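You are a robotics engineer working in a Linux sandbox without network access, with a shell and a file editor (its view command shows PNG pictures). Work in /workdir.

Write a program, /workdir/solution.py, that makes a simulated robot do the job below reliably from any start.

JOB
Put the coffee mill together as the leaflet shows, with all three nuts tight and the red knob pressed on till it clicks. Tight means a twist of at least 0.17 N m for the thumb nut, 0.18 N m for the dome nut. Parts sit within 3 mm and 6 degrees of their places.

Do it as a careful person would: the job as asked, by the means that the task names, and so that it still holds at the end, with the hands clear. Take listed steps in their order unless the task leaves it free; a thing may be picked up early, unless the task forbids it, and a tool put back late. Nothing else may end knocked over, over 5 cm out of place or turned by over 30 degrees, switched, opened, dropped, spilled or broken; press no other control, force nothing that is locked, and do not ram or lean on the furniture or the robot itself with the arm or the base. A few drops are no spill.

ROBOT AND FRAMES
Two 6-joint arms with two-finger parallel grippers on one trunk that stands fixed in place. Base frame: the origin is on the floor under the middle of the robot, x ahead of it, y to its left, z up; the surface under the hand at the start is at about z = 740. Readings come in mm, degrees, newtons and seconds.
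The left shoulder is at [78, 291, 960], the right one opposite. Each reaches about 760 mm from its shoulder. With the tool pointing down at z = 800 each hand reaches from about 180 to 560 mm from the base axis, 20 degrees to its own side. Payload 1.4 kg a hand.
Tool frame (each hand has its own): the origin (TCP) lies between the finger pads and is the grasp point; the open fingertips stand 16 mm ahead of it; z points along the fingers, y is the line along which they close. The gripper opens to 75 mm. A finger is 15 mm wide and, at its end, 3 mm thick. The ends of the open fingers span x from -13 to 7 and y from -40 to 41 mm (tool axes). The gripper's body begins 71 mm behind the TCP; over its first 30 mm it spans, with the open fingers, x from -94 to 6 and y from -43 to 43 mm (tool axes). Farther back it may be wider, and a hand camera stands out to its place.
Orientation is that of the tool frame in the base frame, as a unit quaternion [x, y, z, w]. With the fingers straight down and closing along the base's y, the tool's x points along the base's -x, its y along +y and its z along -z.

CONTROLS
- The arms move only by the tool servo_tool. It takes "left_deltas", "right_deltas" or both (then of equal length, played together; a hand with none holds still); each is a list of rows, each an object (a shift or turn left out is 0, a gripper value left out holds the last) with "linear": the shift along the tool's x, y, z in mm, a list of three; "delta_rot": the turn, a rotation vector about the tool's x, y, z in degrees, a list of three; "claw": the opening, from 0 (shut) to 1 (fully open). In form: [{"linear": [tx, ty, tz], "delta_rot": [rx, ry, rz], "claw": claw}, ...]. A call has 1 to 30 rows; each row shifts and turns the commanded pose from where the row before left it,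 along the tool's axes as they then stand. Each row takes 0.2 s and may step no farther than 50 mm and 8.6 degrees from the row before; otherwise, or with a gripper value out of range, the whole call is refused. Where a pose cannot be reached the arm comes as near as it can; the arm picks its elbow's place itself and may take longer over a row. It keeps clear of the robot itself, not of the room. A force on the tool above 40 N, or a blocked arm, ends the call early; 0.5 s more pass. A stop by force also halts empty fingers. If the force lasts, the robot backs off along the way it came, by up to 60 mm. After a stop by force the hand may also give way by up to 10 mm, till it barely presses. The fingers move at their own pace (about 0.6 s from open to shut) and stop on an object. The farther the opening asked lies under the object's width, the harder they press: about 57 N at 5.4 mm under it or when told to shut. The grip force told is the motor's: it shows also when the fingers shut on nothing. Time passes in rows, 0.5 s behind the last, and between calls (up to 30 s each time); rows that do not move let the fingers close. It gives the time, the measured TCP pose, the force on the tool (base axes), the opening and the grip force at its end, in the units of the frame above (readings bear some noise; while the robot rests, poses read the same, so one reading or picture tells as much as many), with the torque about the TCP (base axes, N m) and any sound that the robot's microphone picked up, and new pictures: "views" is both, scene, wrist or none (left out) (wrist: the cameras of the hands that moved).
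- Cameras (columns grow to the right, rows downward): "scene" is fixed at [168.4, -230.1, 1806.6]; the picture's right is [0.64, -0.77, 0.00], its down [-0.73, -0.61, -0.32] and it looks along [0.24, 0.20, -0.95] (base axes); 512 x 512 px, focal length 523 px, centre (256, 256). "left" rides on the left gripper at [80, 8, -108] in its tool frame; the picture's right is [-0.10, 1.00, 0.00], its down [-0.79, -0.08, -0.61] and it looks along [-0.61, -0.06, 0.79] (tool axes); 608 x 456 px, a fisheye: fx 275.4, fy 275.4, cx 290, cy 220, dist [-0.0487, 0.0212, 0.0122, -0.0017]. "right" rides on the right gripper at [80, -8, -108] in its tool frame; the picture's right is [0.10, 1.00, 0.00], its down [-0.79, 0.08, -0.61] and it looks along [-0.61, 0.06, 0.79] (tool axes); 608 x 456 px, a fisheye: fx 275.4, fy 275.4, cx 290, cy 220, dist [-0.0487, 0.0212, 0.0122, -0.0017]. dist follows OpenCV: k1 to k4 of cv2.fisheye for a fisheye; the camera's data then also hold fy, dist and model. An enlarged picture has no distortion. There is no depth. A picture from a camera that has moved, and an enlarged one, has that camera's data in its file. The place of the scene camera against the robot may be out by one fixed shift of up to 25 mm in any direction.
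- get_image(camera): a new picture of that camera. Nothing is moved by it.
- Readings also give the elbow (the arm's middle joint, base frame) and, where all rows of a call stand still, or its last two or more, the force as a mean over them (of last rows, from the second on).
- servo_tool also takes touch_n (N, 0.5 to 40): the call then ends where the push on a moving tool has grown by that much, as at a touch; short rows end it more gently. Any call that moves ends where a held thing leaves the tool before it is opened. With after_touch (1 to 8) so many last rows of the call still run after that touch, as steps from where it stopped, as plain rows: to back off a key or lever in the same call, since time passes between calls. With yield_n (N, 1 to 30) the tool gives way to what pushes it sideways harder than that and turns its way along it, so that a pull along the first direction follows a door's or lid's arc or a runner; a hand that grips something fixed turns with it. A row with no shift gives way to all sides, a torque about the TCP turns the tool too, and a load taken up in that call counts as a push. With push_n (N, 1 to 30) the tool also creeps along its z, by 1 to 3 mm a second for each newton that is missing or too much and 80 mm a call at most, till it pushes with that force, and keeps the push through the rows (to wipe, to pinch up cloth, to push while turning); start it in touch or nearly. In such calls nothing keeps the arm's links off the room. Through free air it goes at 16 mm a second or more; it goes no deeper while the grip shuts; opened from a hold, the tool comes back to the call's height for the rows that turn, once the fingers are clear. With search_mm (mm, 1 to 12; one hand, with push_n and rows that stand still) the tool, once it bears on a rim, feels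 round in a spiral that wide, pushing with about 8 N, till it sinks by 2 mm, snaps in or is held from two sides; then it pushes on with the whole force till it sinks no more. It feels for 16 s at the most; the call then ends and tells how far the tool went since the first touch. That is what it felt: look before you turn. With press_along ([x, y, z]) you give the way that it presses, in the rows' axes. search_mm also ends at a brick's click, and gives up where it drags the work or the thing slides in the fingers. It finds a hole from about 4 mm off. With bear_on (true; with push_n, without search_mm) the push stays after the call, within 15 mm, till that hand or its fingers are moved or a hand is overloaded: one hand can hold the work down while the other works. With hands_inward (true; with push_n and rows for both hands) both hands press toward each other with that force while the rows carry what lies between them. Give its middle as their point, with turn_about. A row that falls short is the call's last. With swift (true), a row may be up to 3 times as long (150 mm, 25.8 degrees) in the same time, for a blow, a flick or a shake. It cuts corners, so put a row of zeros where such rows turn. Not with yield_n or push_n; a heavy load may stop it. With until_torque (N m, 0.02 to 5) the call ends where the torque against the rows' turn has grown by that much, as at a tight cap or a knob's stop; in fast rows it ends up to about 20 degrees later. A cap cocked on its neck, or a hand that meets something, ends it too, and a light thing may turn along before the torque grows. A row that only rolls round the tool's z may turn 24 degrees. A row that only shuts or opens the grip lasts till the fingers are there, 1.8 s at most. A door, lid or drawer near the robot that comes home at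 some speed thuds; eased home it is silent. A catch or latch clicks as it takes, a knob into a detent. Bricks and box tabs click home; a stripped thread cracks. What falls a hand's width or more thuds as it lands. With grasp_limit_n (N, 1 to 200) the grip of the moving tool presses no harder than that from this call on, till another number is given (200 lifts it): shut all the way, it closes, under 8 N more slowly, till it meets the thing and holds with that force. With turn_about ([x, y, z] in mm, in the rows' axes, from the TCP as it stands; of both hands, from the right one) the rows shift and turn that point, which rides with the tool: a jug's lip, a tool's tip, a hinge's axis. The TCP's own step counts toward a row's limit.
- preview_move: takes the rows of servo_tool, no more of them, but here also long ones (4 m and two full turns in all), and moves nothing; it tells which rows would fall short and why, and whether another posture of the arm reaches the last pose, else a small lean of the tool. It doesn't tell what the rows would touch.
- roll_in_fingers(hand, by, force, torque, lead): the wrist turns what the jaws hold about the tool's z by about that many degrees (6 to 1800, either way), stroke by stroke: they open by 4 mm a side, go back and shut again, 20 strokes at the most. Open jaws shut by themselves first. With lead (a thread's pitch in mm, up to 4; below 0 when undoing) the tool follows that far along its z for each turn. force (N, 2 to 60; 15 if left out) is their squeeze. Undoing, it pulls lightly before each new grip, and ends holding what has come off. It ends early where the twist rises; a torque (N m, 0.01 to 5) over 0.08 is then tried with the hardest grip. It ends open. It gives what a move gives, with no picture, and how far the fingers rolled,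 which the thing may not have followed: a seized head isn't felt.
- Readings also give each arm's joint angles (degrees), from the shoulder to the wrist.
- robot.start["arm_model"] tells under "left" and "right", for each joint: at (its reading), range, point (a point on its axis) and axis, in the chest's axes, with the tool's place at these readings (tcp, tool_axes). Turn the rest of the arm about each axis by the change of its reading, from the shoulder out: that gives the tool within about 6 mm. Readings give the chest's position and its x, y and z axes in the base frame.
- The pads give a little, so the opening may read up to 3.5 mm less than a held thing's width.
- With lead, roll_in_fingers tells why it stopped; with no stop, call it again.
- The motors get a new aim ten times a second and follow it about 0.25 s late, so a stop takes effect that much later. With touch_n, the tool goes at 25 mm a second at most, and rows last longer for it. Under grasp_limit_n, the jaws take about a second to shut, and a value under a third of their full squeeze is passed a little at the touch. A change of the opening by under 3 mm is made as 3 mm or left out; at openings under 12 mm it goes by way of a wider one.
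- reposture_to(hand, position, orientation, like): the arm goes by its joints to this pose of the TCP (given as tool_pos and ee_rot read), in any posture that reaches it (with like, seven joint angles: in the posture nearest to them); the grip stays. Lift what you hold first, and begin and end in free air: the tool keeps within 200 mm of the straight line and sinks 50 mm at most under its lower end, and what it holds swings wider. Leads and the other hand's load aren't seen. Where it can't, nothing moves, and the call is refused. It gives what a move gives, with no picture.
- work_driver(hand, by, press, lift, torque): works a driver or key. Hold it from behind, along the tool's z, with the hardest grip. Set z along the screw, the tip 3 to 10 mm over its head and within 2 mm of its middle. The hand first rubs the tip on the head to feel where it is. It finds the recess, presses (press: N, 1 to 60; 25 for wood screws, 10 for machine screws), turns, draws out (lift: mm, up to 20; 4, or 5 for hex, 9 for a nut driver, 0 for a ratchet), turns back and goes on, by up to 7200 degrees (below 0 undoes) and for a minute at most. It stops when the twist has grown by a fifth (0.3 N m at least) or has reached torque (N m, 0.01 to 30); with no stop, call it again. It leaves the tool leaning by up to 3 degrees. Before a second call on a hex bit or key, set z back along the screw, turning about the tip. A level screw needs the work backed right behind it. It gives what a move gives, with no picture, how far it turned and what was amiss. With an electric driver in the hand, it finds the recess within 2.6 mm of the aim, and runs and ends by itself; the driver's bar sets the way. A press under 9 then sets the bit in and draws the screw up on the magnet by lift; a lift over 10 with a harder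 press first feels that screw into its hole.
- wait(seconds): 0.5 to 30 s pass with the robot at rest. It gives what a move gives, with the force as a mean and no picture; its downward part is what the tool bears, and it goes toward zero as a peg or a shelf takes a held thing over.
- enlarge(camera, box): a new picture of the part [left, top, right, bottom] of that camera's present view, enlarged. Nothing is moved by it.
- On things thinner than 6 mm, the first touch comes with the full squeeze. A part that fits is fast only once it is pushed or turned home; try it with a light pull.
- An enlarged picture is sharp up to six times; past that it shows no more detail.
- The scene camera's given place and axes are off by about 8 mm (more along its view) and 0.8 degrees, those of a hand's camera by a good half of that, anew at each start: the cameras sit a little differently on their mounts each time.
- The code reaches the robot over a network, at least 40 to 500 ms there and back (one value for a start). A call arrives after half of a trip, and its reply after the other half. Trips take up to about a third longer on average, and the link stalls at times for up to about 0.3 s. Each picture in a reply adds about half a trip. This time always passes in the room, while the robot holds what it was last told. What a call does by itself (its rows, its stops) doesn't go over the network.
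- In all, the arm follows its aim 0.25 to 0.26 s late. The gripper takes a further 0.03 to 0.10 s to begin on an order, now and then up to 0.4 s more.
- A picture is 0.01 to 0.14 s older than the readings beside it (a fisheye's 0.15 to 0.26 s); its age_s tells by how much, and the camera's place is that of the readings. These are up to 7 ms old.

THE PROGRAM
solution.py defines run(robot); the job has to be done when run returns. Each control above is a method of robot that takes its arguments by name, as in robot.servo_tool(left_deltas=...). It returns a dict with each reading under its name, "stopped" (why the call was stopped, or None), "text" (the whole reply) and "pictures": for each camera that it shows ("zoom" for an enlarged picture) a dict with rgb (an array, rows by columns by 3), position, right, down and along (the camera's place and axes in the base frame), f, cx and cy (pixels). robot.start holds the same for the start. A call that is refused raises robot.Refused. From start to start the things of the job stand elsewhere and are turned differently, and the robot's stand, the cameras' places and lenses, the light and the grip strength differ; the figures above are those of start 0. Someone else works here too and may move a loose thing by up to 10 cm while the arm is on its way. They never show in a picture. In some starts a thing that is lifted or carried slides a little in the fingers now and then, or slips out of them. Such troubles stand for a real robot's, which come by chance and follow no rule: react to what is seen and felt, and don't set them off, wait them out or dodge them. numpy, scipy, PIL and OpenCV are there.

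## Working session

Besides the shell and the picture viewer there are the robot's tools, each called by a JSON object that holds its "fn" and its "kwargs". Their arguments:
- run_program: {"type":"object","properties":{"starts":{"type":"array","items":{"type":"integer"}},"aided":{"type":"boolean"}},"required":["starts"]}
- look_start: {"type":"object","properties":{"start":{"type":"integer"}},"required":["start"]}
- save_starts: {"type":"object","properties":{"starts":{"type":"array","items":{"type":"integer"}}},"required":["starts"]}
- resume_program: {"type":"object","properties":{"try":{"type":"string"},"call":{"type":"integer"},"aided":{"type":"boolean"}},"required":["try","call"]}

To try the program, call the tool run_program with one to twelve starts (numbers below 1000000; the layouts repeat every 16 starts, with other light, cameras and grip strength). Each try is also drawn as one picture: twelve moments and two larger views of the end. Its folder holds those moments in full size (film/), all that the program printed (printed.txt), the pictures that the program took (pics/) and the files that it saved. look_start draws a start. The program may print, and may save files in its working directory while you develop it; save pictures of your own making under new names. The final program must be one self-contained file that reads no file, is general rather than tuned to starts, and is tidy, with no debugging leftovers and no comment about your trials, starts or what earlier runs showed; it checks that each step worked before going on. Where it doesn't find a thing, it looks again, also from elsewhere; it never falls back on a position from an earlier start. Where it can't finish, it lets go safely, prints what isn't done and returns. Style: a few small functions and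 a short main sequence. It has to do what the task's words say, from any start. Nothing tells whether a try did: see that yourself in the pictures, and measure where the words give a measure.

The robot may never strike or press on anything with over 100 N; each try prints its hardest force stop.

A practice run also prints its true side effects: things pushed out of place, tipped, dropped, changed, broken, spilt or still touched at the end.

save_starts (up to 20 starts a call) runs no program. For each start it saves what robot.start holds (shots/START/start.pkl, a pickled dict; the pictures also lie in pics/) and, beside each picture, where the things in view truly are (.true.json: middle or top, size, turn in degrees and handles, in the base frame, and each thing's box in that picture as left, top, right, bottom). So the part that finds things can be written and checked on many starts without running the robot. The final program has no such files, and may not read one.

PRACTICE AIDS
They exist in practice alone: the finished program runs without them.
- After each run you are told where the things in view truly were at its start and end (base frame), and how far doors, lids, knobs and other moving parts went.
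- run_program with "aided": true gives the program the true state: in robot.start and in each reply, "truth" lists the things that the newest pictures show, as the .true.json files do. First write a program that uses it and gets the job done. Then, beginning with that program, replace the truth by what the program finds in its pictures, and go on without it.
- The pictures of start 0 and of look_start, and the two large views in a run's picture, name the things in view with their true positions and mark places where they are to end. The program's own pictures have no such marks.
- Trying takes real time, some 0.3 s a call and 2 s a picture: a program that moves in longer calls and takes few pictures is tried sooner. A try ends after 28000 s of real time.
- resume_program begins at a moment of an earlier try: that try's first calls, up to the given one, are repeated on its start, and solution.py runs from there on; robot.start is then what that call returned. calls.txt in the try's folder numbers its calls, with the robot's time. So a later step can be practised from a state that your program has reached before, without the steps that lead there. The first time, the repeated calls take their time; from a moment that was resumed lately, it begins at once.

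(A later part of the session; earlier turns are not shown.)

```bash
cd /workdir && sed -n 1800,2075p solution.py && python -c "
import ast,sys
src=open('solution.py').read(); ast.parse(src)
import importlib.util
s=importlib.util.spec_from_file_location('s','solution.py'); m=importlib.util.module_from_spec(s); s.loader.exec_module(m); print('import ok', m.PECKS)
" && grep -n "open(\|truth\|pickle\|\.save(" solution.py | head
```

```text
        self.see(self.bench.watch(place, 95, self.bench.carried(self.bench.case), aside), span, enough)


class Fitting:
    """Brings a part to its seat, by pictures that show them both."""

    def __init__(self, bench, part, yaws, place=(0, 0), usable=lambda grip: slant(grip.pose) < 50):
        """Fetches the part and holds it before the seat at this place, turned by one of the yaws."""
        seat, short = Seat(bench, part, place), DRAWER_LEFT_OUT * (part.kind == "drawer")
        goals, before = [seat.pose(short, yaw=yaw) for yaw in yaws], seat.pose()
        goal = fetch(bench, part, goals, (before @ seat.axis)[:3, 2] * (seat.clear - short), usable)
        seat.local = seat.local @ turn(z=heading((inv(before) @ goal)[:3, 0]))
        self.bench, self.part, self.arm, self.seat, part.seat = bench, part, part.carrier, seat, seat
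        self.nose, self.weights = np.zeros(3), (1, 1, 0.3, 0.25, 0.25, 0.02 + seat.keyed)
        self.aside, self.drift = np.zeros(2), 0
        if part.kind == "drawer":
            self.nose, self.weights = np.array([0, seat.entries[0], 0]), (1, 1, 1, 0.6, 0.6, seat.keyed)
        bench.travel(self.arm, self.hand(seat.clear))
        self.look()
        self.arm.settle(self.hand(seat.clear), 2)

    def hand(self, height, x=0, y=0):
        """The hand's pose that has the part so far from its seat."""
        return self.seat.pose(height, *self.aside + (x, y)) @ inv(self.part.local)

    def height(self):
        return self.seat.miss()[2]

    def look(self):
        view = self.arm.look(apply(self.part.pose, self.nose * 0.6), 80 + 0.4 * norm(self.nose))
        self.seat.find(view)
        if not see_held(self.bench, view, self.part):
            raise Failed(f"the {self.part.kind} is not in the fingers as it was")

    def aim(self, height, tolerance):
        for _ in range(3):
            self.arm.settle(self.hand(height), tolerance, apply(self.part.local, self.nose), self.weights)
            self.look()
            if norm(self.arm.way(self.hand(height), apply(self.part.local, self.nose), self.weights)) < 1.5 * tolerance:
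                break

    def lower(self, height, enough, radii=(1, 2, 3)):
        """Goes in toward a height, and feels round if the part catches; tells whether it got far enough."""
        self.arm.move(self.hand(height))
        for radius in radii:
            if self.height() < enough:
                return True
            lightly = max(height, self.height() - 4)
            self.arm.follow([self.arm.solve(self.hand(lightly, radius * np.cos(a), radius * np.sin(a)))
                             for a in np.radians(range(0, 405, 45))] + [self.arm.solve(self.hand(height))])
        return self.height() < enough

    def peck(self, offset, entry, depth, enough):
        """Aims the part over an entry, so far aside, and lowers it; tells whether it got far enough in."""
        self.aside = turn(z=self.drift)[:2, :2] @ offset
        self.arm.move(self.hand(entry + 4))
        self.aim(entry + 3, 0.6)
        entered = self.lower(entry - depth, entry - enough)
        self.aside = np.zeros(2)
        if not any(offset):
            self.drift = heading(self.seat.miss()[:2])
        return entered

    def enter(self, entry, depth=7):
        if not any(self.peck(offset, entry, depth, depth / 2) for offset in PECKS):
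            raise Failed(f"the {self.part.kind} does not go in")

    def slide(self, height):
        """Slides the part on till it is so far from its seat; tells whether it got there."""
        while self.height() > height + 16 and self.lower(self.height() - 14, self.height() - 10):
            pass
        return self.lower(height - 2, height + 2.5)

    def leave(self):
        """Lets go, draws the fingers clear and looks where the part is."""
        tips = apply(self.arm.pose, (0, 0, 16))[2] - MAT
        over_spindle = norm(self.arm.pose[:2, 3] - self.bench.case.pose[:2, 3]) < 40
        let_go(self.arm, self.part, (0, 0, max(25, (SPINDLE_TIP + 12 - tips) * over_spindle)), self.bench.case)
        self.seat.see(self.arm.look(self.part.middle(), 40 + max(45, self.part.reach)), 15)


def seated(part):
    return part.seat is not None and part.seat.reached()


def mount(bench, part, yaws=ROUND):
    """Slides a part down to its seat."""
    if not seated(part):
        fitting = Fitting(bench, part, yaws)
        for entry in fitting.seat.entries:
            fitting.enter(entry)
            if part.kind == "bush":
                fitting.seat.centre_on(bench.named("hopper")[0])
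                fitting.slide(14)
        fitting.slide(0)
        if part.kind == "hopper":  # takes up its play against the way that the crank's weight will lean the spindle
            fitting.arm.move(frame(-3 * bench.case.pose[:3, 0]) @ fitting.hand(-1))
        fitting.leave()
    if not seated(part):
        raise Failed(f"the {part.kind} is not on its seat")


# ---------------------------------------------------------------- screwing

STUDS = ((48, 48), (-48, -48))
PITCHES, LEAD_INS = {"thumb nut": 0.8, "dome nut": 1.0}, {"thumb nut": 2.5, "dome nut": 1.2}
SLACKS = {"thumb nut": 10, "dome nut": 20}  # by how much the fingers open to turn back
SNUG, TIGHT = 0.15, 0.19  # twists as they are read


def is_tight(felt):
    """Tells whether the last twists are over the limit by more than the wrist's friction can account for."""
    return any(np.mean(felt[-count:]) > TIGHT + 0.2 / count ** 0.5 for count in range(1, len(felt) + 1))


def stroke(side, case, stud):
    """By how many degrees an upright hand can turn a thumb nut, between the hopper and its wrist's limit."""
    out = apply(case, (*stud, 0))[:2] - shoulder(side)[:2]
    aside = abs(wrap(heading(case[:2, :2] @ stud) - heading(out)))
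    return min(120, 173 - aside) * (230 < norm(out) < 440)


def threaded(nut):
    """Tells whether a nut was last seen on its thread."""
    return nut.mounted() and nut.seat.miss()[2] < nut.seat.entries[0] - LEAD_INS[nut.kind]


class Screwing:
    """Turns a nut with an upright hand, stroke by stroke."""

    def __init__(self, bench, nut, arm, place):
        """Brings the nut over its thread, or the fingers round it if it is on that."""
        def usable(grip):
            return grip.arm is arm and slant(grip.pose) < 4

        self.bench, self.nut, self.arm, self.width, self.fitting = bench, nut, arm, GRIPS[nut.kind][0][2], None
        self.opening = self.width + SLACKS[nut.kind]
        if threaded(nut):
            nut.put(nut.seat.pose(nut.seat.miss()[2]), bench.case)
            pairs = rated(bench, nut, nut.pose, filter(usable, grips(bench, nut, nut.pose)))
            if not pairs:
                raise Failed(f"no grip serves for the {nut.kind}")
            approach(bench, nut, pairs[0][1])
            self.grip = pairs[0][1].pose
        else:
            self.fitting = Fitting(bench, nut, ROUND, place, usable)
            self.grip = inv(nut.local)
        self.seat, self.height, self.angle, self.ends = nut.seat, max(0, nut.seat.miss()[2]), 0, []

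    def hand(self, angle, height):
        return self.seat.pose(height, yaw=angle) @ self.grip

    def free_angles(self, way):
        """The angles with room for the hand, as far as it can turn one way."""
        skin = gripper(self.opening).skin
        for angle in range(0, 50 * way, way):
            hand = self.hand(angle, 0)
            spare = min(leeway(self.arm.solve(hand)), self.bench.room(apply(hand, skin[skin[:, 2] < 5]), [self.nut]))
            if spare < 1.5:
                break
            if spare > 6:
                yield angle

    def turn_to(self, angle, height, pace=15, **options):
        angles = np.linspace(self.angle, angle, int(abs(angle - self.angle) / pace) + 2)[1:]
        self.angle = angle
        self.arm.follow([self.arm.solve(self.hand(a, height)) for a in angles], swift=pace > 8, **options)

    def release(self):
        """Opens the fingers; that the crank then springs back in the other hand does no harm."""
        with suppress(Slipped):
            self.arm.jaws(self.opening)

    def turn_back(self):
        """Turns the open fingers back, and lifts them over the nut if they have caught on it."""
        self.release()
        self.turn_to(self.ends[0], self.height, 16, width=self.opening)
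        hand = self.hand(self.angle, self.height)
        if self.arm.short_of(hand) > 4:
            self.arm.move(above(self.arm.pose, 24))
            self.arm.move(above(hand, 24), 3)
            self.arm.move(hand)

    def turn_on(self, angle, pace, **options):
        """Turns the gripped nut to an angle; gives the twist that is felt, or None if the fingers slip off."""
        self.height = max(0, self.height - PITCHES[self.nut.kind] * (self.angle - angle) / 360)
        try:
            self.turn_to(angle, self.height, pace, **options)
        except Slipped:
            self.angle -= self.arm.way(self.hand(angle, self.height), (0, 0, 0), 1)[5]
            return None
        return self.arm.reply[self.arm.side + "_ft_torque"][2]

    def see_nut(self):
        """Measures where the mill is and how high the nut stands over its seat."""
        self.arm.resync()
        view = self.arm.look(self.nut.middle(), 85)
        self.seat.find(view)
        others = self.bench.solids([self.nut])
        pose, found = best(fit([view], self.nut.shape, self.seat.pose(height), within((0.5, 0.5, 3), 0.3), 1, others)
                           for height in np.arange(0, self.height + 3, 1.5))
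        if found < (0.45 if self.nut.kind == "thumb nut" else 0.3):
            raise Lost(self.nut, "is not on its thread")
        if found > 0.5:
            self.height = max(0, (inv(self.seat.pose()) @ pose)[2, 3])
        self.nut.put(self.seat.pose(self.height), self.bench.case)

    def start(self):
        """Presses the nut on and turns it till the thread has it."""
        entry, lead_in = self.seat.entries[0], LEAD_INS[self.nut.kind]
        for offset in PECKS:
            self.turn_to(self.ends[0], entry + 4)
            self.seat.local, self.ends, self.angle = self.seat.local @ turn(z=self.angle), self.ends - self.angle, 0
            self.fitting.peck(offset, entry, lead_in + 3.5, lead_in)
            self.grip = inv(self.nut.local)
            self.turn_to(self.ends[1], entry - lead_in - 5, 7)
            self.height = self.seat.miss()[2]
            if self.height < entry - lead_in - 0.6:
                return self.nut.put(self.seat.pose(self.height), self.bench.case)
            self.turn_to(self.ends[0], self.height, 7)
            self.arm.move(self.hand(self.angle, entry + 4))
        raise Failed(f"the {self.nut.kind} does not take")

    def run_down(self):
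        """Turns the nut with a light grip till it begins to resist or must be down."""
        self.turn_back()
        self.see_nut()
        per_stroke, before = PITCHES[self.nut.kind] * (self.ends[0] - self.ends[1]) / 360, 0
        for count in range(1, int(1.2 * self.height / per_stroke) + 3):
            felt = self.turn_on(self.ends[1], 15, width=self.width - 2.5)
            self.turn_back()
            if felt is None or felt + before > SNUG * 2:
                return
            if count % 4 == 0:
                self.see_nut()
            before = felt

    def tighten(self):
        """Turns the nut slowly with the firmest grip till it keeps resisting."""
        felt = []
        for _ in range(16):
            self.see_nut()
            self.arm.settle(self.hand(self.angle, self.height), 1)
            self.arm.jaws(0)
            if self.arm.width < self.width - 8:
                raise Lost(self.nut, "was missed by the fingers")
            last = 0
            while last is not None and self.angle > self.ends[1] + 8:
                last = self.turn_on(max(self.angle - 15, self.ends[1]), 5)
                felt.append(TIGHT + 0.1 if last is None else last)
                if is_tight(felt):
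                    return
            self.turn_back()
        raise Failed(f"the {self.nut.kind} does not get tight")

    def finish(self):
        """Screws the nut down tight and leaves it."""
        self.seat.find(self.arm.look(self.nut.middle(), 85))
        angles = [*self.free_angles(5), *self.free_angles(-5)] or [0]
        self.ends = np.array([max(angles), min(angles)])
        if self.ends[0] - self.ends[1] < 20:
            raise Failed(f"there is no room to turn the {self.nut.kind}")
        if self.fitting:
            self.start()
        self.run_down()
        self.tighten()
        self.release()
        self.turn_to(self.angle, self.height, width=self.opening)
        self.see_nut()
        self.arm.move(above(self.arm.pose, 30))
        if self.height > 4.5:
            raise Failed(f"the {self.nut.kind} is not down")


def screw_thumb_nut(bench, nut):
    bench.named("hopper")[0].seat.watch(3)
import ok ((0, 0), (-1.5, 0), (-1, 1.2), (-1, -1.2), (1.2, 0), (-2.7, 0), (0, 2.2), (0, -2.2))
```

{"fn": "run_program", "kwargs": {"starts": [80,83,84,85,88,89,91,93,94,98], "aided": false}}

```text
start 80: the program ran to its end; ended at 2034 s after 965 calls; force stops 7, the hardest at 52 N; side effects: mill crank is still touched; mill dome is still touched; picture: runs/042_start80/film.png
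truly, at the start (base frame, mm): mill case middle [481.0, 15.0, 796.0], turned -86.0 degrees; grounds drawer middle [298.0, 193.0, 763.0], turned -95.0 degrees; burr spindle middle [571.0, -260.0, 797.0], turned 163.0 degrees; ring burr middle [537.0, 178.0, 751.0], turned 45.0 degrees; copper hopper middle [438.0, 191.0, 763.0], turned -91.0 degrees; bearing bush middle [335.0, 89.0, 754.0], turned 27.0 degrees; hopper lid middle [579.0, 283.0, 747.0], turned -160.0 degrees; notched collar middle [433.0, -254.0, 744.0], turned 5.0 degrees; mill crank middle [297.0, -73.0, 753.0], turned -125.0 degrees; thumb nut middle [298.0, -164.0, 747.0], turned -45.0 degrees; thumb nut middle [371.0, -33.0, 747.0], turned 15.0 degrees; dome nut middle [448.0, -181.0, 749.0], turned -124.0 degrees; crank knob middle [369.0, -235.0, 753.0], turned 91.0 degrees; spindle rest middle [535.0, -128.0, 750.0], turned 90.0 degrees; dark bar middle [302.0, 485.0, 748.0], turned -90.0 degrees; dark bar middle [252.0, 485.0, 748.0], turned -90.0 degrees
truly, at the end (base frame, mm): mill case middle [277.0, -393.0, 861.0], turned -95.0 degrees; grounds drawer middle [254.0, -394.0, 840.0], turned -95.0 degrees; burr spindle middle [279.0, -388.0, 964.0], turned -87.0 degrees; ring burr middle [277.0, -391.0, 906.0], turned -95.0 degrees; copper hopper middle [277.0, -389.0, 928.0], turned 130.0 degrees; bearing bush middle [278.0, -388.0, 955.0], turned -154.0 degrees; hopper lid middle [279.0, -388.0, 958.0], turned 116.0 degrees; notched collar middle [280.0, -388.0, 973.0], turned -77.0 degrees; mill crank middle [323.0, -383.0, 1008.0], turned 3.0 degrees; thumb nut middle [320.0, -441.0, 919.0], turned -92.0 degrees; thumb nut middle [233.0, -338.0, 911.0], turned 39.0 degrees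; dome nut middle [283.0, -385.0, 1027.0], turned -143.0 degrees; crank knob middle [495.0, -343.0, 753.0], turned -163.0 degrees; dark bar middle [302.0, 485.0, 748.0], turned -90.0 degrees; dark bar middle [252.0, 485.0, 748.0], turned -90.0 degrees; linen tray middle [485.0, 480.0, 763.0], turned -90.0 degrees
Held up: the right arm can't reach there.
Held up: the right arm can't reach there.
Held up: the right arm was held up: out of reach.
Held up: the right arm was held up: stopped in row 22 (right hand): the force on the tool passed its limit at 41 N (the readings are from after the stop); the commanded pose is now the measured one.
Held up: the right arm was held up: stopped in row 10 (right hand): the force on the tool passed its limit at 45 N (the readings are from after the stop); the commanded pose is now the measured one.
Held up: the right arm was held up: stopped in row 9 (right hand): the force on the tool passed its limit at 46 N (the readings are from after the stop); the commanded pose is now the measured one.
Held up: the right arm was held up: stopped in row 10 (right hand): the force on the tool passed its limit at 49 N (the readings are from after the stop); the commanded pose is now the measured one.
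Stopped, as it went wrong too often. Not done: dome nut, knob, last check.

start 83: the program ran to its end; ended at 2185 s after 1096 calls; force stops 0; side effects: none; picture: runs/042_start83/film.png
truly, at the start (base frame, mm): mill case middle [429.0, -110.0, 796.0], turned 166.0 degrees; grounds drawer middle [307.0, 57.0, 763.0], turned -74.0 degrees; burr spindle middle [402.0, -350.0, 797.0], turned 99.0 degrees; ring burr middle [532.0, 29.0, 751.0], turned 173.0 degrees; copper hopper middle [440.0, 92.0, 763.0], turned -90.0 degrees; bearing bush middle [556.0, -420.0, 754.0], turned -152.0 degrees; hopper lid middle [530.0, 108.0, 747.0], turned -77.0 degrees; notched collar middle [553.0, -161.0, 744.0], turned -60.0 degrees; mill crank middle [323.0, -282.0, 753.0], turned 66.0 degrees; thumb nut middle [516.0, -371.0, 747.0], turned -35.0 degrees; thumb nut middle [265.0, -177.0, 747.0], turned 158.0 degrees; dome nut middle [312.0, -50.0, 749.0], turned -86.0 degrees; crank knob middle [428.0, -247.0, 753.0], turned -22.0 degrees; spindle rest middle [535.0, -278.0, 750.0], turned 90.0 degrees; dark bar middle [252.0, 335.0, 748.0], turned -90.0 degrees; dark bar middle [302.0, 335.0, 748.0], turned -90.0 degrees
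truly, at the end (base frame, mm): mill case middle [373.0, -122.0, 796.0], turned -146.0 degrees; grounds drawer middle [359.0, -103.0, 775.0], turned -146.0 degrees; burr spindle middle [373.0, -122.0, 875.0], turned -65.0 degrees; copper hopper middle [374.0, -121.0, 863.0], turned -101.0 degrees; bearing bush middle [373.0, -121.0, 887.0], turned -120.0 degrees; hopper lid middle [373.0, -121.0, 893.0], turned -134.0 degrees; notched collar middle [373.0, -121.0, 905.0], turned 118.0 degrees; mill crank middle [339.0, -145.0, 924.0], turned -146.0 degrees; thumb nut middle [386.0, -55.0, 850.0], turned -161.0 degrees; thumb nut middle [360.0, -189.0, 850.0], turned 71.0 degrees; dome nut middle [373.0, -122.0, 932.0], turned -114.0 degrees; crank knob middle [305.0, -168.0, 938.0], turned -78.0 degrees; dark bar middle [302.0, 335.0, 748.0], turned -90.0 degrees; dark bar middle [252.0, 335.0, 748.0], turned -90.0 degrees; blue mailer right inner wall middle [359.0, 523.0, 741.0], turned to -0.0 degrees (shut 90.0, open 0.0); linen tray middle [485.0, 330.0, 763.0], turned -90.0 degrees
truly, parts that move: blue mailer right inner wall turns from 90 (shut) to 0 (open) degrees: -0 at the start, -0 to -0 on the way, -0 at the end
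Held up: the right arm was held up: stopped in row 17 (right hand): the held thing left the tool; the commanded pose is now the measured one.
The mill is together.

start 84: the program ran to its end; ended at 2095 s after 1051 calls; force stops 0; side effects: none; picture: runs/042_start84/film.png
truly, at the start (base frame, mm): mill case middle [441.0, -83.0, 796.0], turned -73.0 degrees; grounds drawer middle [300.0, 134.0, 763.0], turned -82.0 degrees; burr spindle middle [242.0, -172.0, 797.0], turned 173.0 degrees; ring burr middle [547.0, 68.0, 751.0], turned -7.0 degrees; copper hopper middle [455.0, 124.0, 763.0], turned -94.0 degrees; bearing bush middle [479.0, -245.0, 754.0], turned 3.0 degrees; hopper lid middle [573.0, 190.0, 747.0], turned -93.0 degrees; notched collar middle [526.0, -307.0, 744.0], turned -116.0 degrees; mill crank middle [367.0, -329.0, 753.0], turned 2.0 degrees; thumb nut middle [561.0, -54.0, 747.0], turned -106.0 degrees; thumb nut middle [403.0, -208.0, 747.0], turned 43.0 degrees; dome nut middle [271.0, -272.0, 749.0], turned 118.0 degrees; crank knob middle [634.0, -348.0, 753.0], turned 48.0 degrees; spindle rest middle [535.0, -228.0, 750.0], turned 90.0 degrees; dark bar middle [302.0, 385.0, 748.0], turned -90.0 degrees; dark bar middle [252.0, 385.0, 748.0], turned -90.0 degrees
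truly, at the end (base frame, mm): mill case middle [281.0, -14.0, 796.0], turned -171.0 degrees; grounds drawer middle [277.0, 9.0, 775.0], turned -171.0 degrees; burr spindle middle [281.0, -14.0, 875.0], turned 94.0 degrees; ring burr middle [281.0, -13.0, 841.0], turned -170.0 degrees; copper hopper middle [282.0, -13.0, 863.0], turned -126.0 degrees; hopper lid middle [281.0, -13.0, 893.0], turned 83.0 degrees; notched collar middle [281.0, -14.0, 905.0], turned 121.0 degrees; mill crank middle [241.0, -20.0, 924.0], turned -172.0 degrees; thumb nut middle [321.0, 41.0, 850.0], turned -8.0 degrees; thumb nut middle [241.0, -69.0, 850.0], turned 70.0 degrees; dome nut middle [281.0, -14.0, 932.0], turned -173.0 degrees; crank knob middle [200.0, -26.0, 938.0], turned -43.0 degrees; dark bar middle [302.0, 385.0, 748.0], turned -90.0 degrees; dark bar middle [252.0, 385.0, 748.0], turned -90.0 degrees; linen tray middle [485.0, 380.0, 763.0], turned -90.0 degrees; blue mailer right inner wall middle [359.0, 573.0, 741.0], turned to -0.0 degrees (shut 90.0, open 0.0)
truly, parts that move: blue mailer right inner wall turns from 90 (shut) to 0 (open) degrees: -0 at the start, -0 to -0 on the way, -0 at the end
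The mill is together.

start 85: the program ran to its end; ended at 2172 s after 1006 calls; force stops 0; side effects: none; picture: runs/042_start85/film.png
truly, at the start (base frame, mm): mill case middle [449.0, -107.0, 796.0], turned -90.0 degrees; grounds drawer middle [274.0, 49.0, 763.0], turned 96.0 degrees; burr spindle middle [221.0, -324.0, 797.0], turned 163.0 degrees; ring burr middle [315.0, -61.0, 751.0], turned 21.0 degrees; copper hopper middle [412.0, 80.0, 763.0], turned -90.0 degrees; bearing bush middle [504.0, -388.0, 754.0], turned -1.0 degrees; hopper lid middle [504.0, 137.0, 747.0], turned -100.0 degrees; notched collar middle [217.0, -142.0, 744.0], turned -129.0 degrees; mill crank middle [314.0, -249.0, 753.0], turned 165.0 degrees; thumb nut middle [462.0, -355.0, 747.0], turned 67.0 degrees; thumb nut middle [308.0, -316.0, 747.0], turned 89.0 degrees; dome nut middle [408.0, -330.0, 749.0], turned 4.0 degrees; crank knob middle [400.0, -412.0, 753.0], turned 31.0 degrees; dark bar middle [252.0, 335.0, 748.0], turned -90.0 degrees; dark bar middle [202.0, 335.0, 748.0], turned -90.0 degrees; linen tray middle [435.0, 330.0, 763.0], turned -90.0 degrees
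truly, at the end (base frame, mm): mill case middle [364.0, -143.0, 796.0], turned -129.0 degrees; grounds drawer middle [345.0, -129.0, 775.0], turned -129.0 degrees; burr spindle middle [364.0, -143.0, 875.0], turned 42.0 degrees; ring burr middle [364.0, -143.0, 841.0], turned -129.0 degrees; copper hopper middle [365.0, -143.0, 863.0], turned -84.0 degrees; hopper lid middle [364.0, -144.0, 893.0], turned -151.0 degrees; notched collar middle [364.0, -143.0, 905.0], turned -129.0 degrees; mill crank middle [338.0, -175.0, 924.0], turned -129.0 degrees; thumb nut middle [357.0, -75.0, 850.0], turned 76.0 degrees; thumb nut middle [371.0, -210.0, 850.0], turned -76.0 degrees; dome nut middle [364.0, -144.0, 932.0], turned 51.0 degrees; crank knob middle [312.0, -207.0, 937.0], turned 134.0 degrees; dark bar middle [252.0, 335.0, 748.0], turned -90.0 degrees; dark bar middle [202.0, 335.0, 748.0], turned -90.0 degrees; blue mailer right inner wall middle [309.0, 523.0, 741.0], turned to -0.0 degrees (shut 90.0, open 0.0); linen tray middle [435.0, 330.0, 763.0], turned -90.0 degrees
truly, parts that move: blue mailer right inner wall turns from 90 (shut) to 0 (open) degrees: -0 at the start, -0 to -0 on the way, -0 at the end
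Held up: the drawer is not where it was.
The mill is together.

start 88: the program ran to its end; ended at 1515 s after 753 calls; force stops 0; side effects: none; picture: runs/042_start88/film.png
truly, at the start (base frame, mm): mill case middle [410.0, -67.0, 796.0], turned -178.0 degrees; grounds drawer middle [270.0, 101.0, 763.0], turned 170.0 degrees; burr spindle middle [502.0, -331.0, 797.0], turned -7.0 degrees; ring burr middle [487.0, 92.0, 751.0], turned -74.0 degrees; copper hopper middle [408.0, 123.0, 763.0], turned -89.0 degrees; bearing bush middle [357.0, -183.0, 754.0], turned 55.0 degrees; hopper lid middle [576.0, 189.0, 747.0], turned 10.0 degrees; notched collar middle [623.0, -340.0, 744.0], turned -58.0 degrees; mill crank middle [257.0, -294.0, 753.0], turned -78.0 degrees; thumb nut middle [375.0, -328.0, 747.0], turned -21.0 degrees; thumb nut middle [273.0, -33.0, 747.0], turned 17.0 degrees; dome nut middle [318.0, -332.0, 749.0], turned 69.0 degrees; crank knob middle [263.0, -195.0, 753.0], turned -69.0 degrees; spindle rest middle [485.0, -228.0, 750.0], turned 90.0 degrees; coffee mill leaflet middle [647.0, -78.0, 873.0], turned -90.0 degrees; dark bar middle [252.0, 385.0, 748.0], turned -90.0 degrees
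truly, at the end (base frame, mm): mill case middle [258.0, -78.0, 796.0], turned 161.0 degrees; grounds drawer middle [265.0, -56.0, 775.0], turned 161.0 degrees; burr spindle middle [258.0, -78.0, 875.0], turned -34.0 degrees; ring burr middle [257.0, -78.0, 841.0], turned -20.0 degrees; copper hopper middle [257.0, -77.0, 863.0], turned -154.0 degrees; bearing bush middle [357.0, -183.0, 754.0], turned 55.0 degrees; hopper lid middle [576.0, 189.0, 747.0], turned 10.0 degrees; notched collar middle [623.0, -340.0, 744.0], turned -58.0 degrees; mill crank middle [257.0, -294.0, 753.0], turned -78.0 degrees; thumb nut middle [197.0, -108.0, 850.0], turned 152.0 degrees; thumb nut middle [407.0, -127.0, 747.0], turned 37.0 degrees; dome nut middle [318.0, -332.0, 749.0], turned 69.0 degrees; crank knob middle [263.0, -195.0, 753.0], turned -69.0 degrees; dark bar middle [252.0, 385.0, 748.0], turned -90.0 degrees; dark bar middle [202.0, 385.0, 748.0], turned -90.0 degrees; linen tray middle [435.0, 380.0, 763.0], turned -90.0 degrees
Held up: the left arm can't reach there.
Held up: the left arm was held up: out of reach.
Held up: there is no room to turn the thumb nut.
Held up: the left arm was held up: out of reach.
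Held up: there is no room to turn the thumb nut.
Held up: the left arm was held up: out of reach.
Held up: there is no room to turn the thumb nut.
Stopped, as it went wrong too often. Not done: thumb nut, thumb nut, bush, lid, collar, crank, dome nut, knob, last check.

start 89: the program ran to its end; ended at 2606 s after 1195 calls; force stops 0; side effects: none; picture: runs/042_start89/film.png
truly, at the start (base frame, mm): mill case middle [489.0, 30.0, 796.0], turned -104.0 degrees; grounds drawer middle [319.0, 175.0, 763.0], turned -92.0 degrees; burr spindle middle [338.0, 75.0, 797.0], turned -40.0 degrees; ring burr middle [547.0, 176.0, 751.0], turned 2.0 degrees; copper hopper middle [445.0, 225.0, 763.0], turned -83.0 degrees; bearing bush middle [471.0, -230.0, 754.0], turned 179.0 degrees; hopper lid middle [633.0, 294.0, 747.0], turned -158.0 degrees; notched collar middle [336.0, 9.0, 744.0], turned -45.0 degrees; mill crank middle [364.0, -139.0, 753.0], turned -100.0 degrees; thumb nut middle [453.0, -107.0, 747.0], turned 1.0 degrees; thumb nut middle [513.0, -224.0, 747.0], turned -153.0 degrees; dome nut middle [606.0, -234.0, 749.0], turned 48.0 degrees; crank knob middle [285.0, -115.0, 753.0], turned -136.0 degrees; dark bar middle [302.0, 485.0, 748.0], turned -90.0 degrees; dark bar middle [252.0, 485.0, 748.0], turned -90.0 degrees; seal stand middle [379.0, -760.0, 749.0], turned 90.0 degrees
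truly, at the end (base frame, mm): mill case middle [284.0, 27.0, 796.0], turned -94.0 degrees; grounds drawer middle [260.0, 27.0, 775.0], turned -94.0 degrees; burr spindle middle [284.0, 27.0, 875.0], turned -97.0 degrees; ring burr middle [285.0, 27.0, 841.0], turned 87.0 degrees; copper hopper middle [285.0, 27.0, 863.0], turned -49.0 degrees; bearing bush middle [285.0, 27.0, 887.0], turned -88.0 degrees; hopper lid middle [285.0, 26.0, 893.0], turned 151.0 degrees; notched collar middle [285.0, 26.0, 905.0], turned 11.0 degrees; mill crank middle [282.0, -14.0, 924.0], turned -94.0 degrees; thumb nut middle [329.0, -24.0, 850.0], turned 76.0 degrees; thumb nut middle [240.0, 78.0, 850.0], turned -44.0 degrees; dome nut middle [285.0, 26.0, 932.0], turned 116.0 degrees; crank knob middle [278.0, -55.0, 938.0], turned 13.0 degrees; dark bar middle [302.0, 485.0, 748.0], turned -90.0 degrees; dark bar middle [252.0, 485.0, 748.0], turned -90.0 degrees; linen tray middle [485.0, 480.0, 763.0], turned -90.0 degrees
Held up: the thumb nut is not where it was.
Held up: the bush is not on its seat.
Held up: the right arm can't reach there.
The mill is together.

start 91: the program ran to its end; ended at 2127 s after 925 calls; force stops 0; side effects: mill dome is still touched; picture: runs/042_start91/film.png
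truly, at the start (base frame, mm): mill case middle [312.0, -55.0, 796.0], turned -2.0 degrees; grounds drawer middle [219.0, 157.0, 763.0], turned -90.0 degrees; burr spindle middle [457.0, 22.0, 797.0], turned 16.0 degrees; ring burr middle [453.0, 130.0, 751.0], turned -56.0 degrees; copper hopper middle [370.0, 146.0, 763.0], turned -86.0 degrees; bearing bush middle [463.0, -240.0, 754.0], turned 31.0 degrees; hopper lid middle [473.0, 220.0, 747.0], turned -90.0 degrees; notched collar middle [273.0, -181.0, 744.0], turned -144.0 degrees; mill crank middle [262.0, -266.0, 753.0], turned 174.0 degrees; thumb nut middle [505.0, -295.0, 747.0], turned -136.0 degrees; thumb nut middle [464.0, -59.0, 747.0], turned 148.0 degrees; dome nut middle [186.0, -145.0, 749.0], turned 91.0 degrees; crank knob middle [326.0, -176.0, 753.0], turned 90.0 degrees; spindle rest middle [435.0, -178.0, 750.0], turned 90.0 degrees; coffee mill leaflet middle [602.0, -51.0, 873.0], turned -90.0 degrees; dark bar middle [202.0, 435.0, 748.0], turned -90.0 degrees
truly, at the end (base frame, mm): mill case middle [279.0, 7.0, 796.0], turned 68.0 degrees; grounds drawer middle [302.0, -2.0, 775.0], turned 68.0 degrees; burr spindle middle [279.0, 7.0, 875.0], turned 98.0 degrees; ring burr middle [279.0, 7.0, 841.0], turned 68.0 degrees; copper hopper middle [279.0, 7.0, 863.0], turned -68.0 degrees; bearing bush middle [279.0, 7.0, 887.0], turned -63.0 degrees; hopper lid middle [279.0, 7.0, 893.0], turned 116.0 degrees; notched collar middle [279.0, 7.0, 905.0], turned -105.0 degrees; mill crank middle [285.0, -35.0, 921.0], turned -82.0 degrees; thumb nut middle [253.0, 69.0, 850.0], turned 113.0 degrees; thumb nut middle [305.0, -56.0, 850.0], turned 3.0 degrees; dome nut middle [286.0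, -382.0, 1030.0], turned 84.0 degrees; crank knob middle [326.0, -176.0, 753.0], turned 90.0 degrees; dark bar middle [202.0, 435.0, 748.0], turned -90.0 degrees; linen tray middle [385.0, 430.0, 763.0], turned -90.0 degrees; spindle rest middle [435.0, -178.0, 750.0], turned 90.0 degrees
truly, parts that move: blue mailer right inner wall turns from 90 (shut) to 0 (open) degrees: -0 at the start, -0 to -0 on the way, -0 at the end
Held up: the right arm can't reach there.
Held up: there is no place to set the dome nut down.
Held up: there is no place to set the dome nut down.
Held up: there is no place to set the dome nut down.
Held up: there is no place to set the dome nut down.
Held up: there is no place to set the dome nut down.
Held up: there is no place to set the dome nut down.
Stopped, as it went wrong too often. Not done: dome nut, knob, last check.

start 93: the program ran to its end; ended at 2403 s after 1123 calls; force stops 0; side effects: none; picture: runs/042_start93/film.png
truly, at the start (base frame, mm): mill case middle [459.0, 81.0, 796.0], turned -5.0 degrees; grounds drawer middle [330.0, 326.0, 763.0], turned -86.0 degrees; burr spindle middle [298.0, -210.0, 797.0], turned 109.0 degrees; ring burr middle [512.0, 231.0, 751.0], turned 135.0 degrees; copper hopper middle [502.0, 321.0, 763.0], turned 174.0 degrees; bearing bush middle [451.0, -92.0, 754.0], turned 68.0 degrees; hopper lid middle [289.0, 104.0, 747.0], turned 76.0 degrees; notched collar middle [460.0, -207.0, 744.0], turned -128.0 degrees; mill crank middle [284.0, -62.0, 753.0], turned -86.0 degrees; thumb nut middle [340.0, 26.0, 747.0], turned 9.0 degrees; thumb nut middle [370.0, -160.0, 747.0], turned -26.0 degrees; dome nut middle [393.0, -35.0, 749.0], turned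 -113.0 degrees; crank knob middle [427.0, -151.0, 753.0], turned -165.0 degrees; spindle rest middle [535.0, -78.0, 750.0], turned 90.0 degrees; dark bar middle [302.0, 535.0, 748.0], turned -90.0 degrees
truly, at the end (base frame, mm): mill case middle [371.0, 155.0, 796.0], turned 32.0 degrees; grounds drawer middle [384.0, 136.0, 775.0], turned 32.0 degrees; burr spindle middle [371.0, 155.0, 875.0], turned -157.0 degrees; ring burr middle [371.0, 155.0, 841.0], turned -148.0 degrees; copper hopper middle [370.0, 155.0, 863.0], turned -103.0 degrees; bearing bush middle [371.0, 155.0, 887.0], turned 148.0 degrees; hopper lid middle [371.0, 155.0, 893.0], turned 16.0 degrees; notched collar middle [371.0, 155.0, 905.0], turned -92.0 degrees; mill crank middle [406.0, 176.0, 924.0], turned 32.0 degrees; thumb nut middle [356.0, 89.0, 850.0], turned -50.0 degrees; thumb nut middle [386.0, 221.0, 850.0], turned 58.0 degrees; dome nut middle [371.0, 155.0, 932.0], turned -148.0 degrees; crank knob middle [441.0, 198.0, 938.0], turned -44.0 degrees; dark bar middle [302.0, 535.0, 748.0], turned -90.0 degrees; dark bar middle [252.0, 535.0, 748.0], turned -90.0 degrees; linen tray middle [485.0, 530.0, 763.0], turned -90.0 degrees
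Held up: the bush is not where it was.
The mill is together.

start 94: the program ran to its end; ended at 2252 s after 924 calls; force stops 0; side effects: none; picture: runs/042_start94/film.png
truly, at the start (base frame, mm): mill case middle [375.0, 30.0, 796.0], turned 161.0 degrees; grounds drawer middle [267.0, 231.0, 763.0], turned -113.0 degrees; burr spindle middle [243.0, -154.0, 797.0], turned -36.0 degrees; ring burr middle [493.0, 202.0, 751.0], turned 179.0 degrees; copper hopper middle [405.0, 244.0, 763.0], turned -97.0 degrees; bearing bush middle [496.0, 62.0, 754.0], turned -177.0 degrees; hopper lid middle [607.0, 291.0, 747.0], turned -99.0 degrees; notched collar middle [497.0, -25.0, 744.0], turned 176.0 degrees; mill crank middle [195.0, 15.0, 753.0], turned 81.0 degrees; thumb nut middle [304.0, -247.0, 747.0], turned 82.0 degrees; thumb nut middle [385.0, -249.0, 747.0], turned -13.0 degrees; dome nut middle [595.0, -268.0, 749.0], turned -135.0 degrees; crank knob middle [496.0, -234.0, 753.0], turned -116.0 degrees; spindle rest middle [485.0, -128.0, 750.0], turned 90.0 degrees; coffee mill leaflet middle [649.0, 20.0, 873.0], turned -89.0 degrees; dark bar middle [252.0, 485.0, 748.0], turned -90.0 degrees
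truly, at the end (base frame, mm): mill case middle [290.0, -50.0, 796.0], turned 171.0 degrees; grounds drawer middle [293.0, -26.0, 775.0], turned 171.0 degrees; burr spindle middle [289.0, -50.0, 875.0], turned -103.0 degrees; ring burr middle [290.0, -50.0, 841.0], turned -9.0 degrees; copper hopper middle [290.0, -50.0, 863.0], turned -144.0 degrees; bearing bush middle [289.0, -50.0, 887.0], turned -64.0 degrees; hopper lid middle [289.0, -49.0, 893.0], turned -151.0 degrees; notched collar middle [289.0, -50.0, 905.0], turned -13.0 degrees; mill crank middle [249.0, -43.0, 924.0], turned 170.0 degrees; thumb nut middle [235.0, -89.0, 850.0], turned -118.0 degrees; thumb nut middle [345.0, -10.0, 850.0], turned 105.0 degrees; dome nut middle [289.0, -49.0, 932.0], turned 141.0 degrees; crank knob middle [208.0, -36.0, 938.0], turned 72.0 degrees; dark bar middle [252.0, 485.0, 748.0], turned -90.0 degrees; dark bar middle [202.0, 485.0, 748.0], turned -90.0 degrees; linen tray middle [435.0, 480.0, 763.0], turned -90.0 degrees
The mill is together.

start 98: the program ran to its end; ended at 2371 s after 1099 calls; force stops 0; side effects: none; picture: runs/042_start98/film.png
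truly, at the start (base frame, mm): mill case middle [454.0, 24.0, 796.0], turned -83.0 degrees; grounds drawer middle [259.0, 181.0, 763.0], turned -85.0 degrees; burr spindle middle [220.0, -63.0, 797.0], turned -16.0 degrees; ring burr middle [489.0, 172.0, 751.0], turned 156.0 degrees; copper hopper middle [398.0, 248.0, 763.0], turned -92.0 degrees; bearing bush middle [269.0, -99.0, 754.0], turned -97.0 degrees; hopper lid middle [488.0, 255.0, 747.0], turned -88.0 degrees; notched collar middle [279.0, -246.0, 744.0], turned -56.0 degrees; mill crank middle [319.0, -8.0, 753.0], turned 81.0 degrees; thumb nut middle [381.0, -122.0, 747.0], turned 22.0 degrees; thumb nut middle [342.0, -221.0, 747.0], turned -153.0 degrees; dome nut middle [229.0, -168.0, 749.0], turned 111.0 degrees; crank knob middle [522.0, -268.0, 753.0], turned 50.0 degrees; spindle rest middle [485.0, -128.0, 750.0], turned 90.0 degrees; dark bar middle [252.0, 485.0, 748.0], turned -90.0 degrees; coffee mill leaflet middle [651.0, 76.0, 873.0], turned -91.0 degrees
truly, at the end (base frame, mm): mill case middle [285.0, 31.0, 796.0], turned -101.0 degrees; grounds drawer middle [262.0, 35.0, 775.0], turned -101.0 degrees; burr spindle middle [285.0, 31.0, 875.0], turned -101.0 degrees; ring burr middle [286.0, 32.0, 841.0], turned 79.0 degrees; copper hopper middle [286.0, 32.0, 863.0], turned 124.0 degrees; bearing bush middle [285.0, 32.0, 887.0], turned 50.0 degrees; hopper lid middle [286.0, 31.0, 893.0], turned 69.0 degrees; notched collar middle [286.0, 32.0, 905.0], turned -75.0 degrees; mill crank middle [278.0, -8.0, 925.0], turned -100.0 degrees; thumb nut middle [247.0, 87.0, 850.0], turned 154.0 degrees; thumb nut middle [324.0, -25.0, 850.0], turned 100.0 degrees; dome nut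 middle [285.0, 31.0, 932.0], turned -70.0 degrees; crank knob middle [271.0, -49.0, 939.0], turned -59.0 degrees; dark bar middle [252.0, 485.0, 748.0], turned -90.0 degrees; dark bar middle [202.0, 485.0, 748.0], turned -90.0 degrees; linen tray middle [435.0, 480.0, 763.0], turned -90.0 degrees
Held up: the left arm was held up: stopped in row 11 (left hand): the held thing left the tool; the commanded pose is now the measured one.
Held up: the thumb nut is not on its thread.
Held up: the bush is not on its seat.
The mill is together.
```

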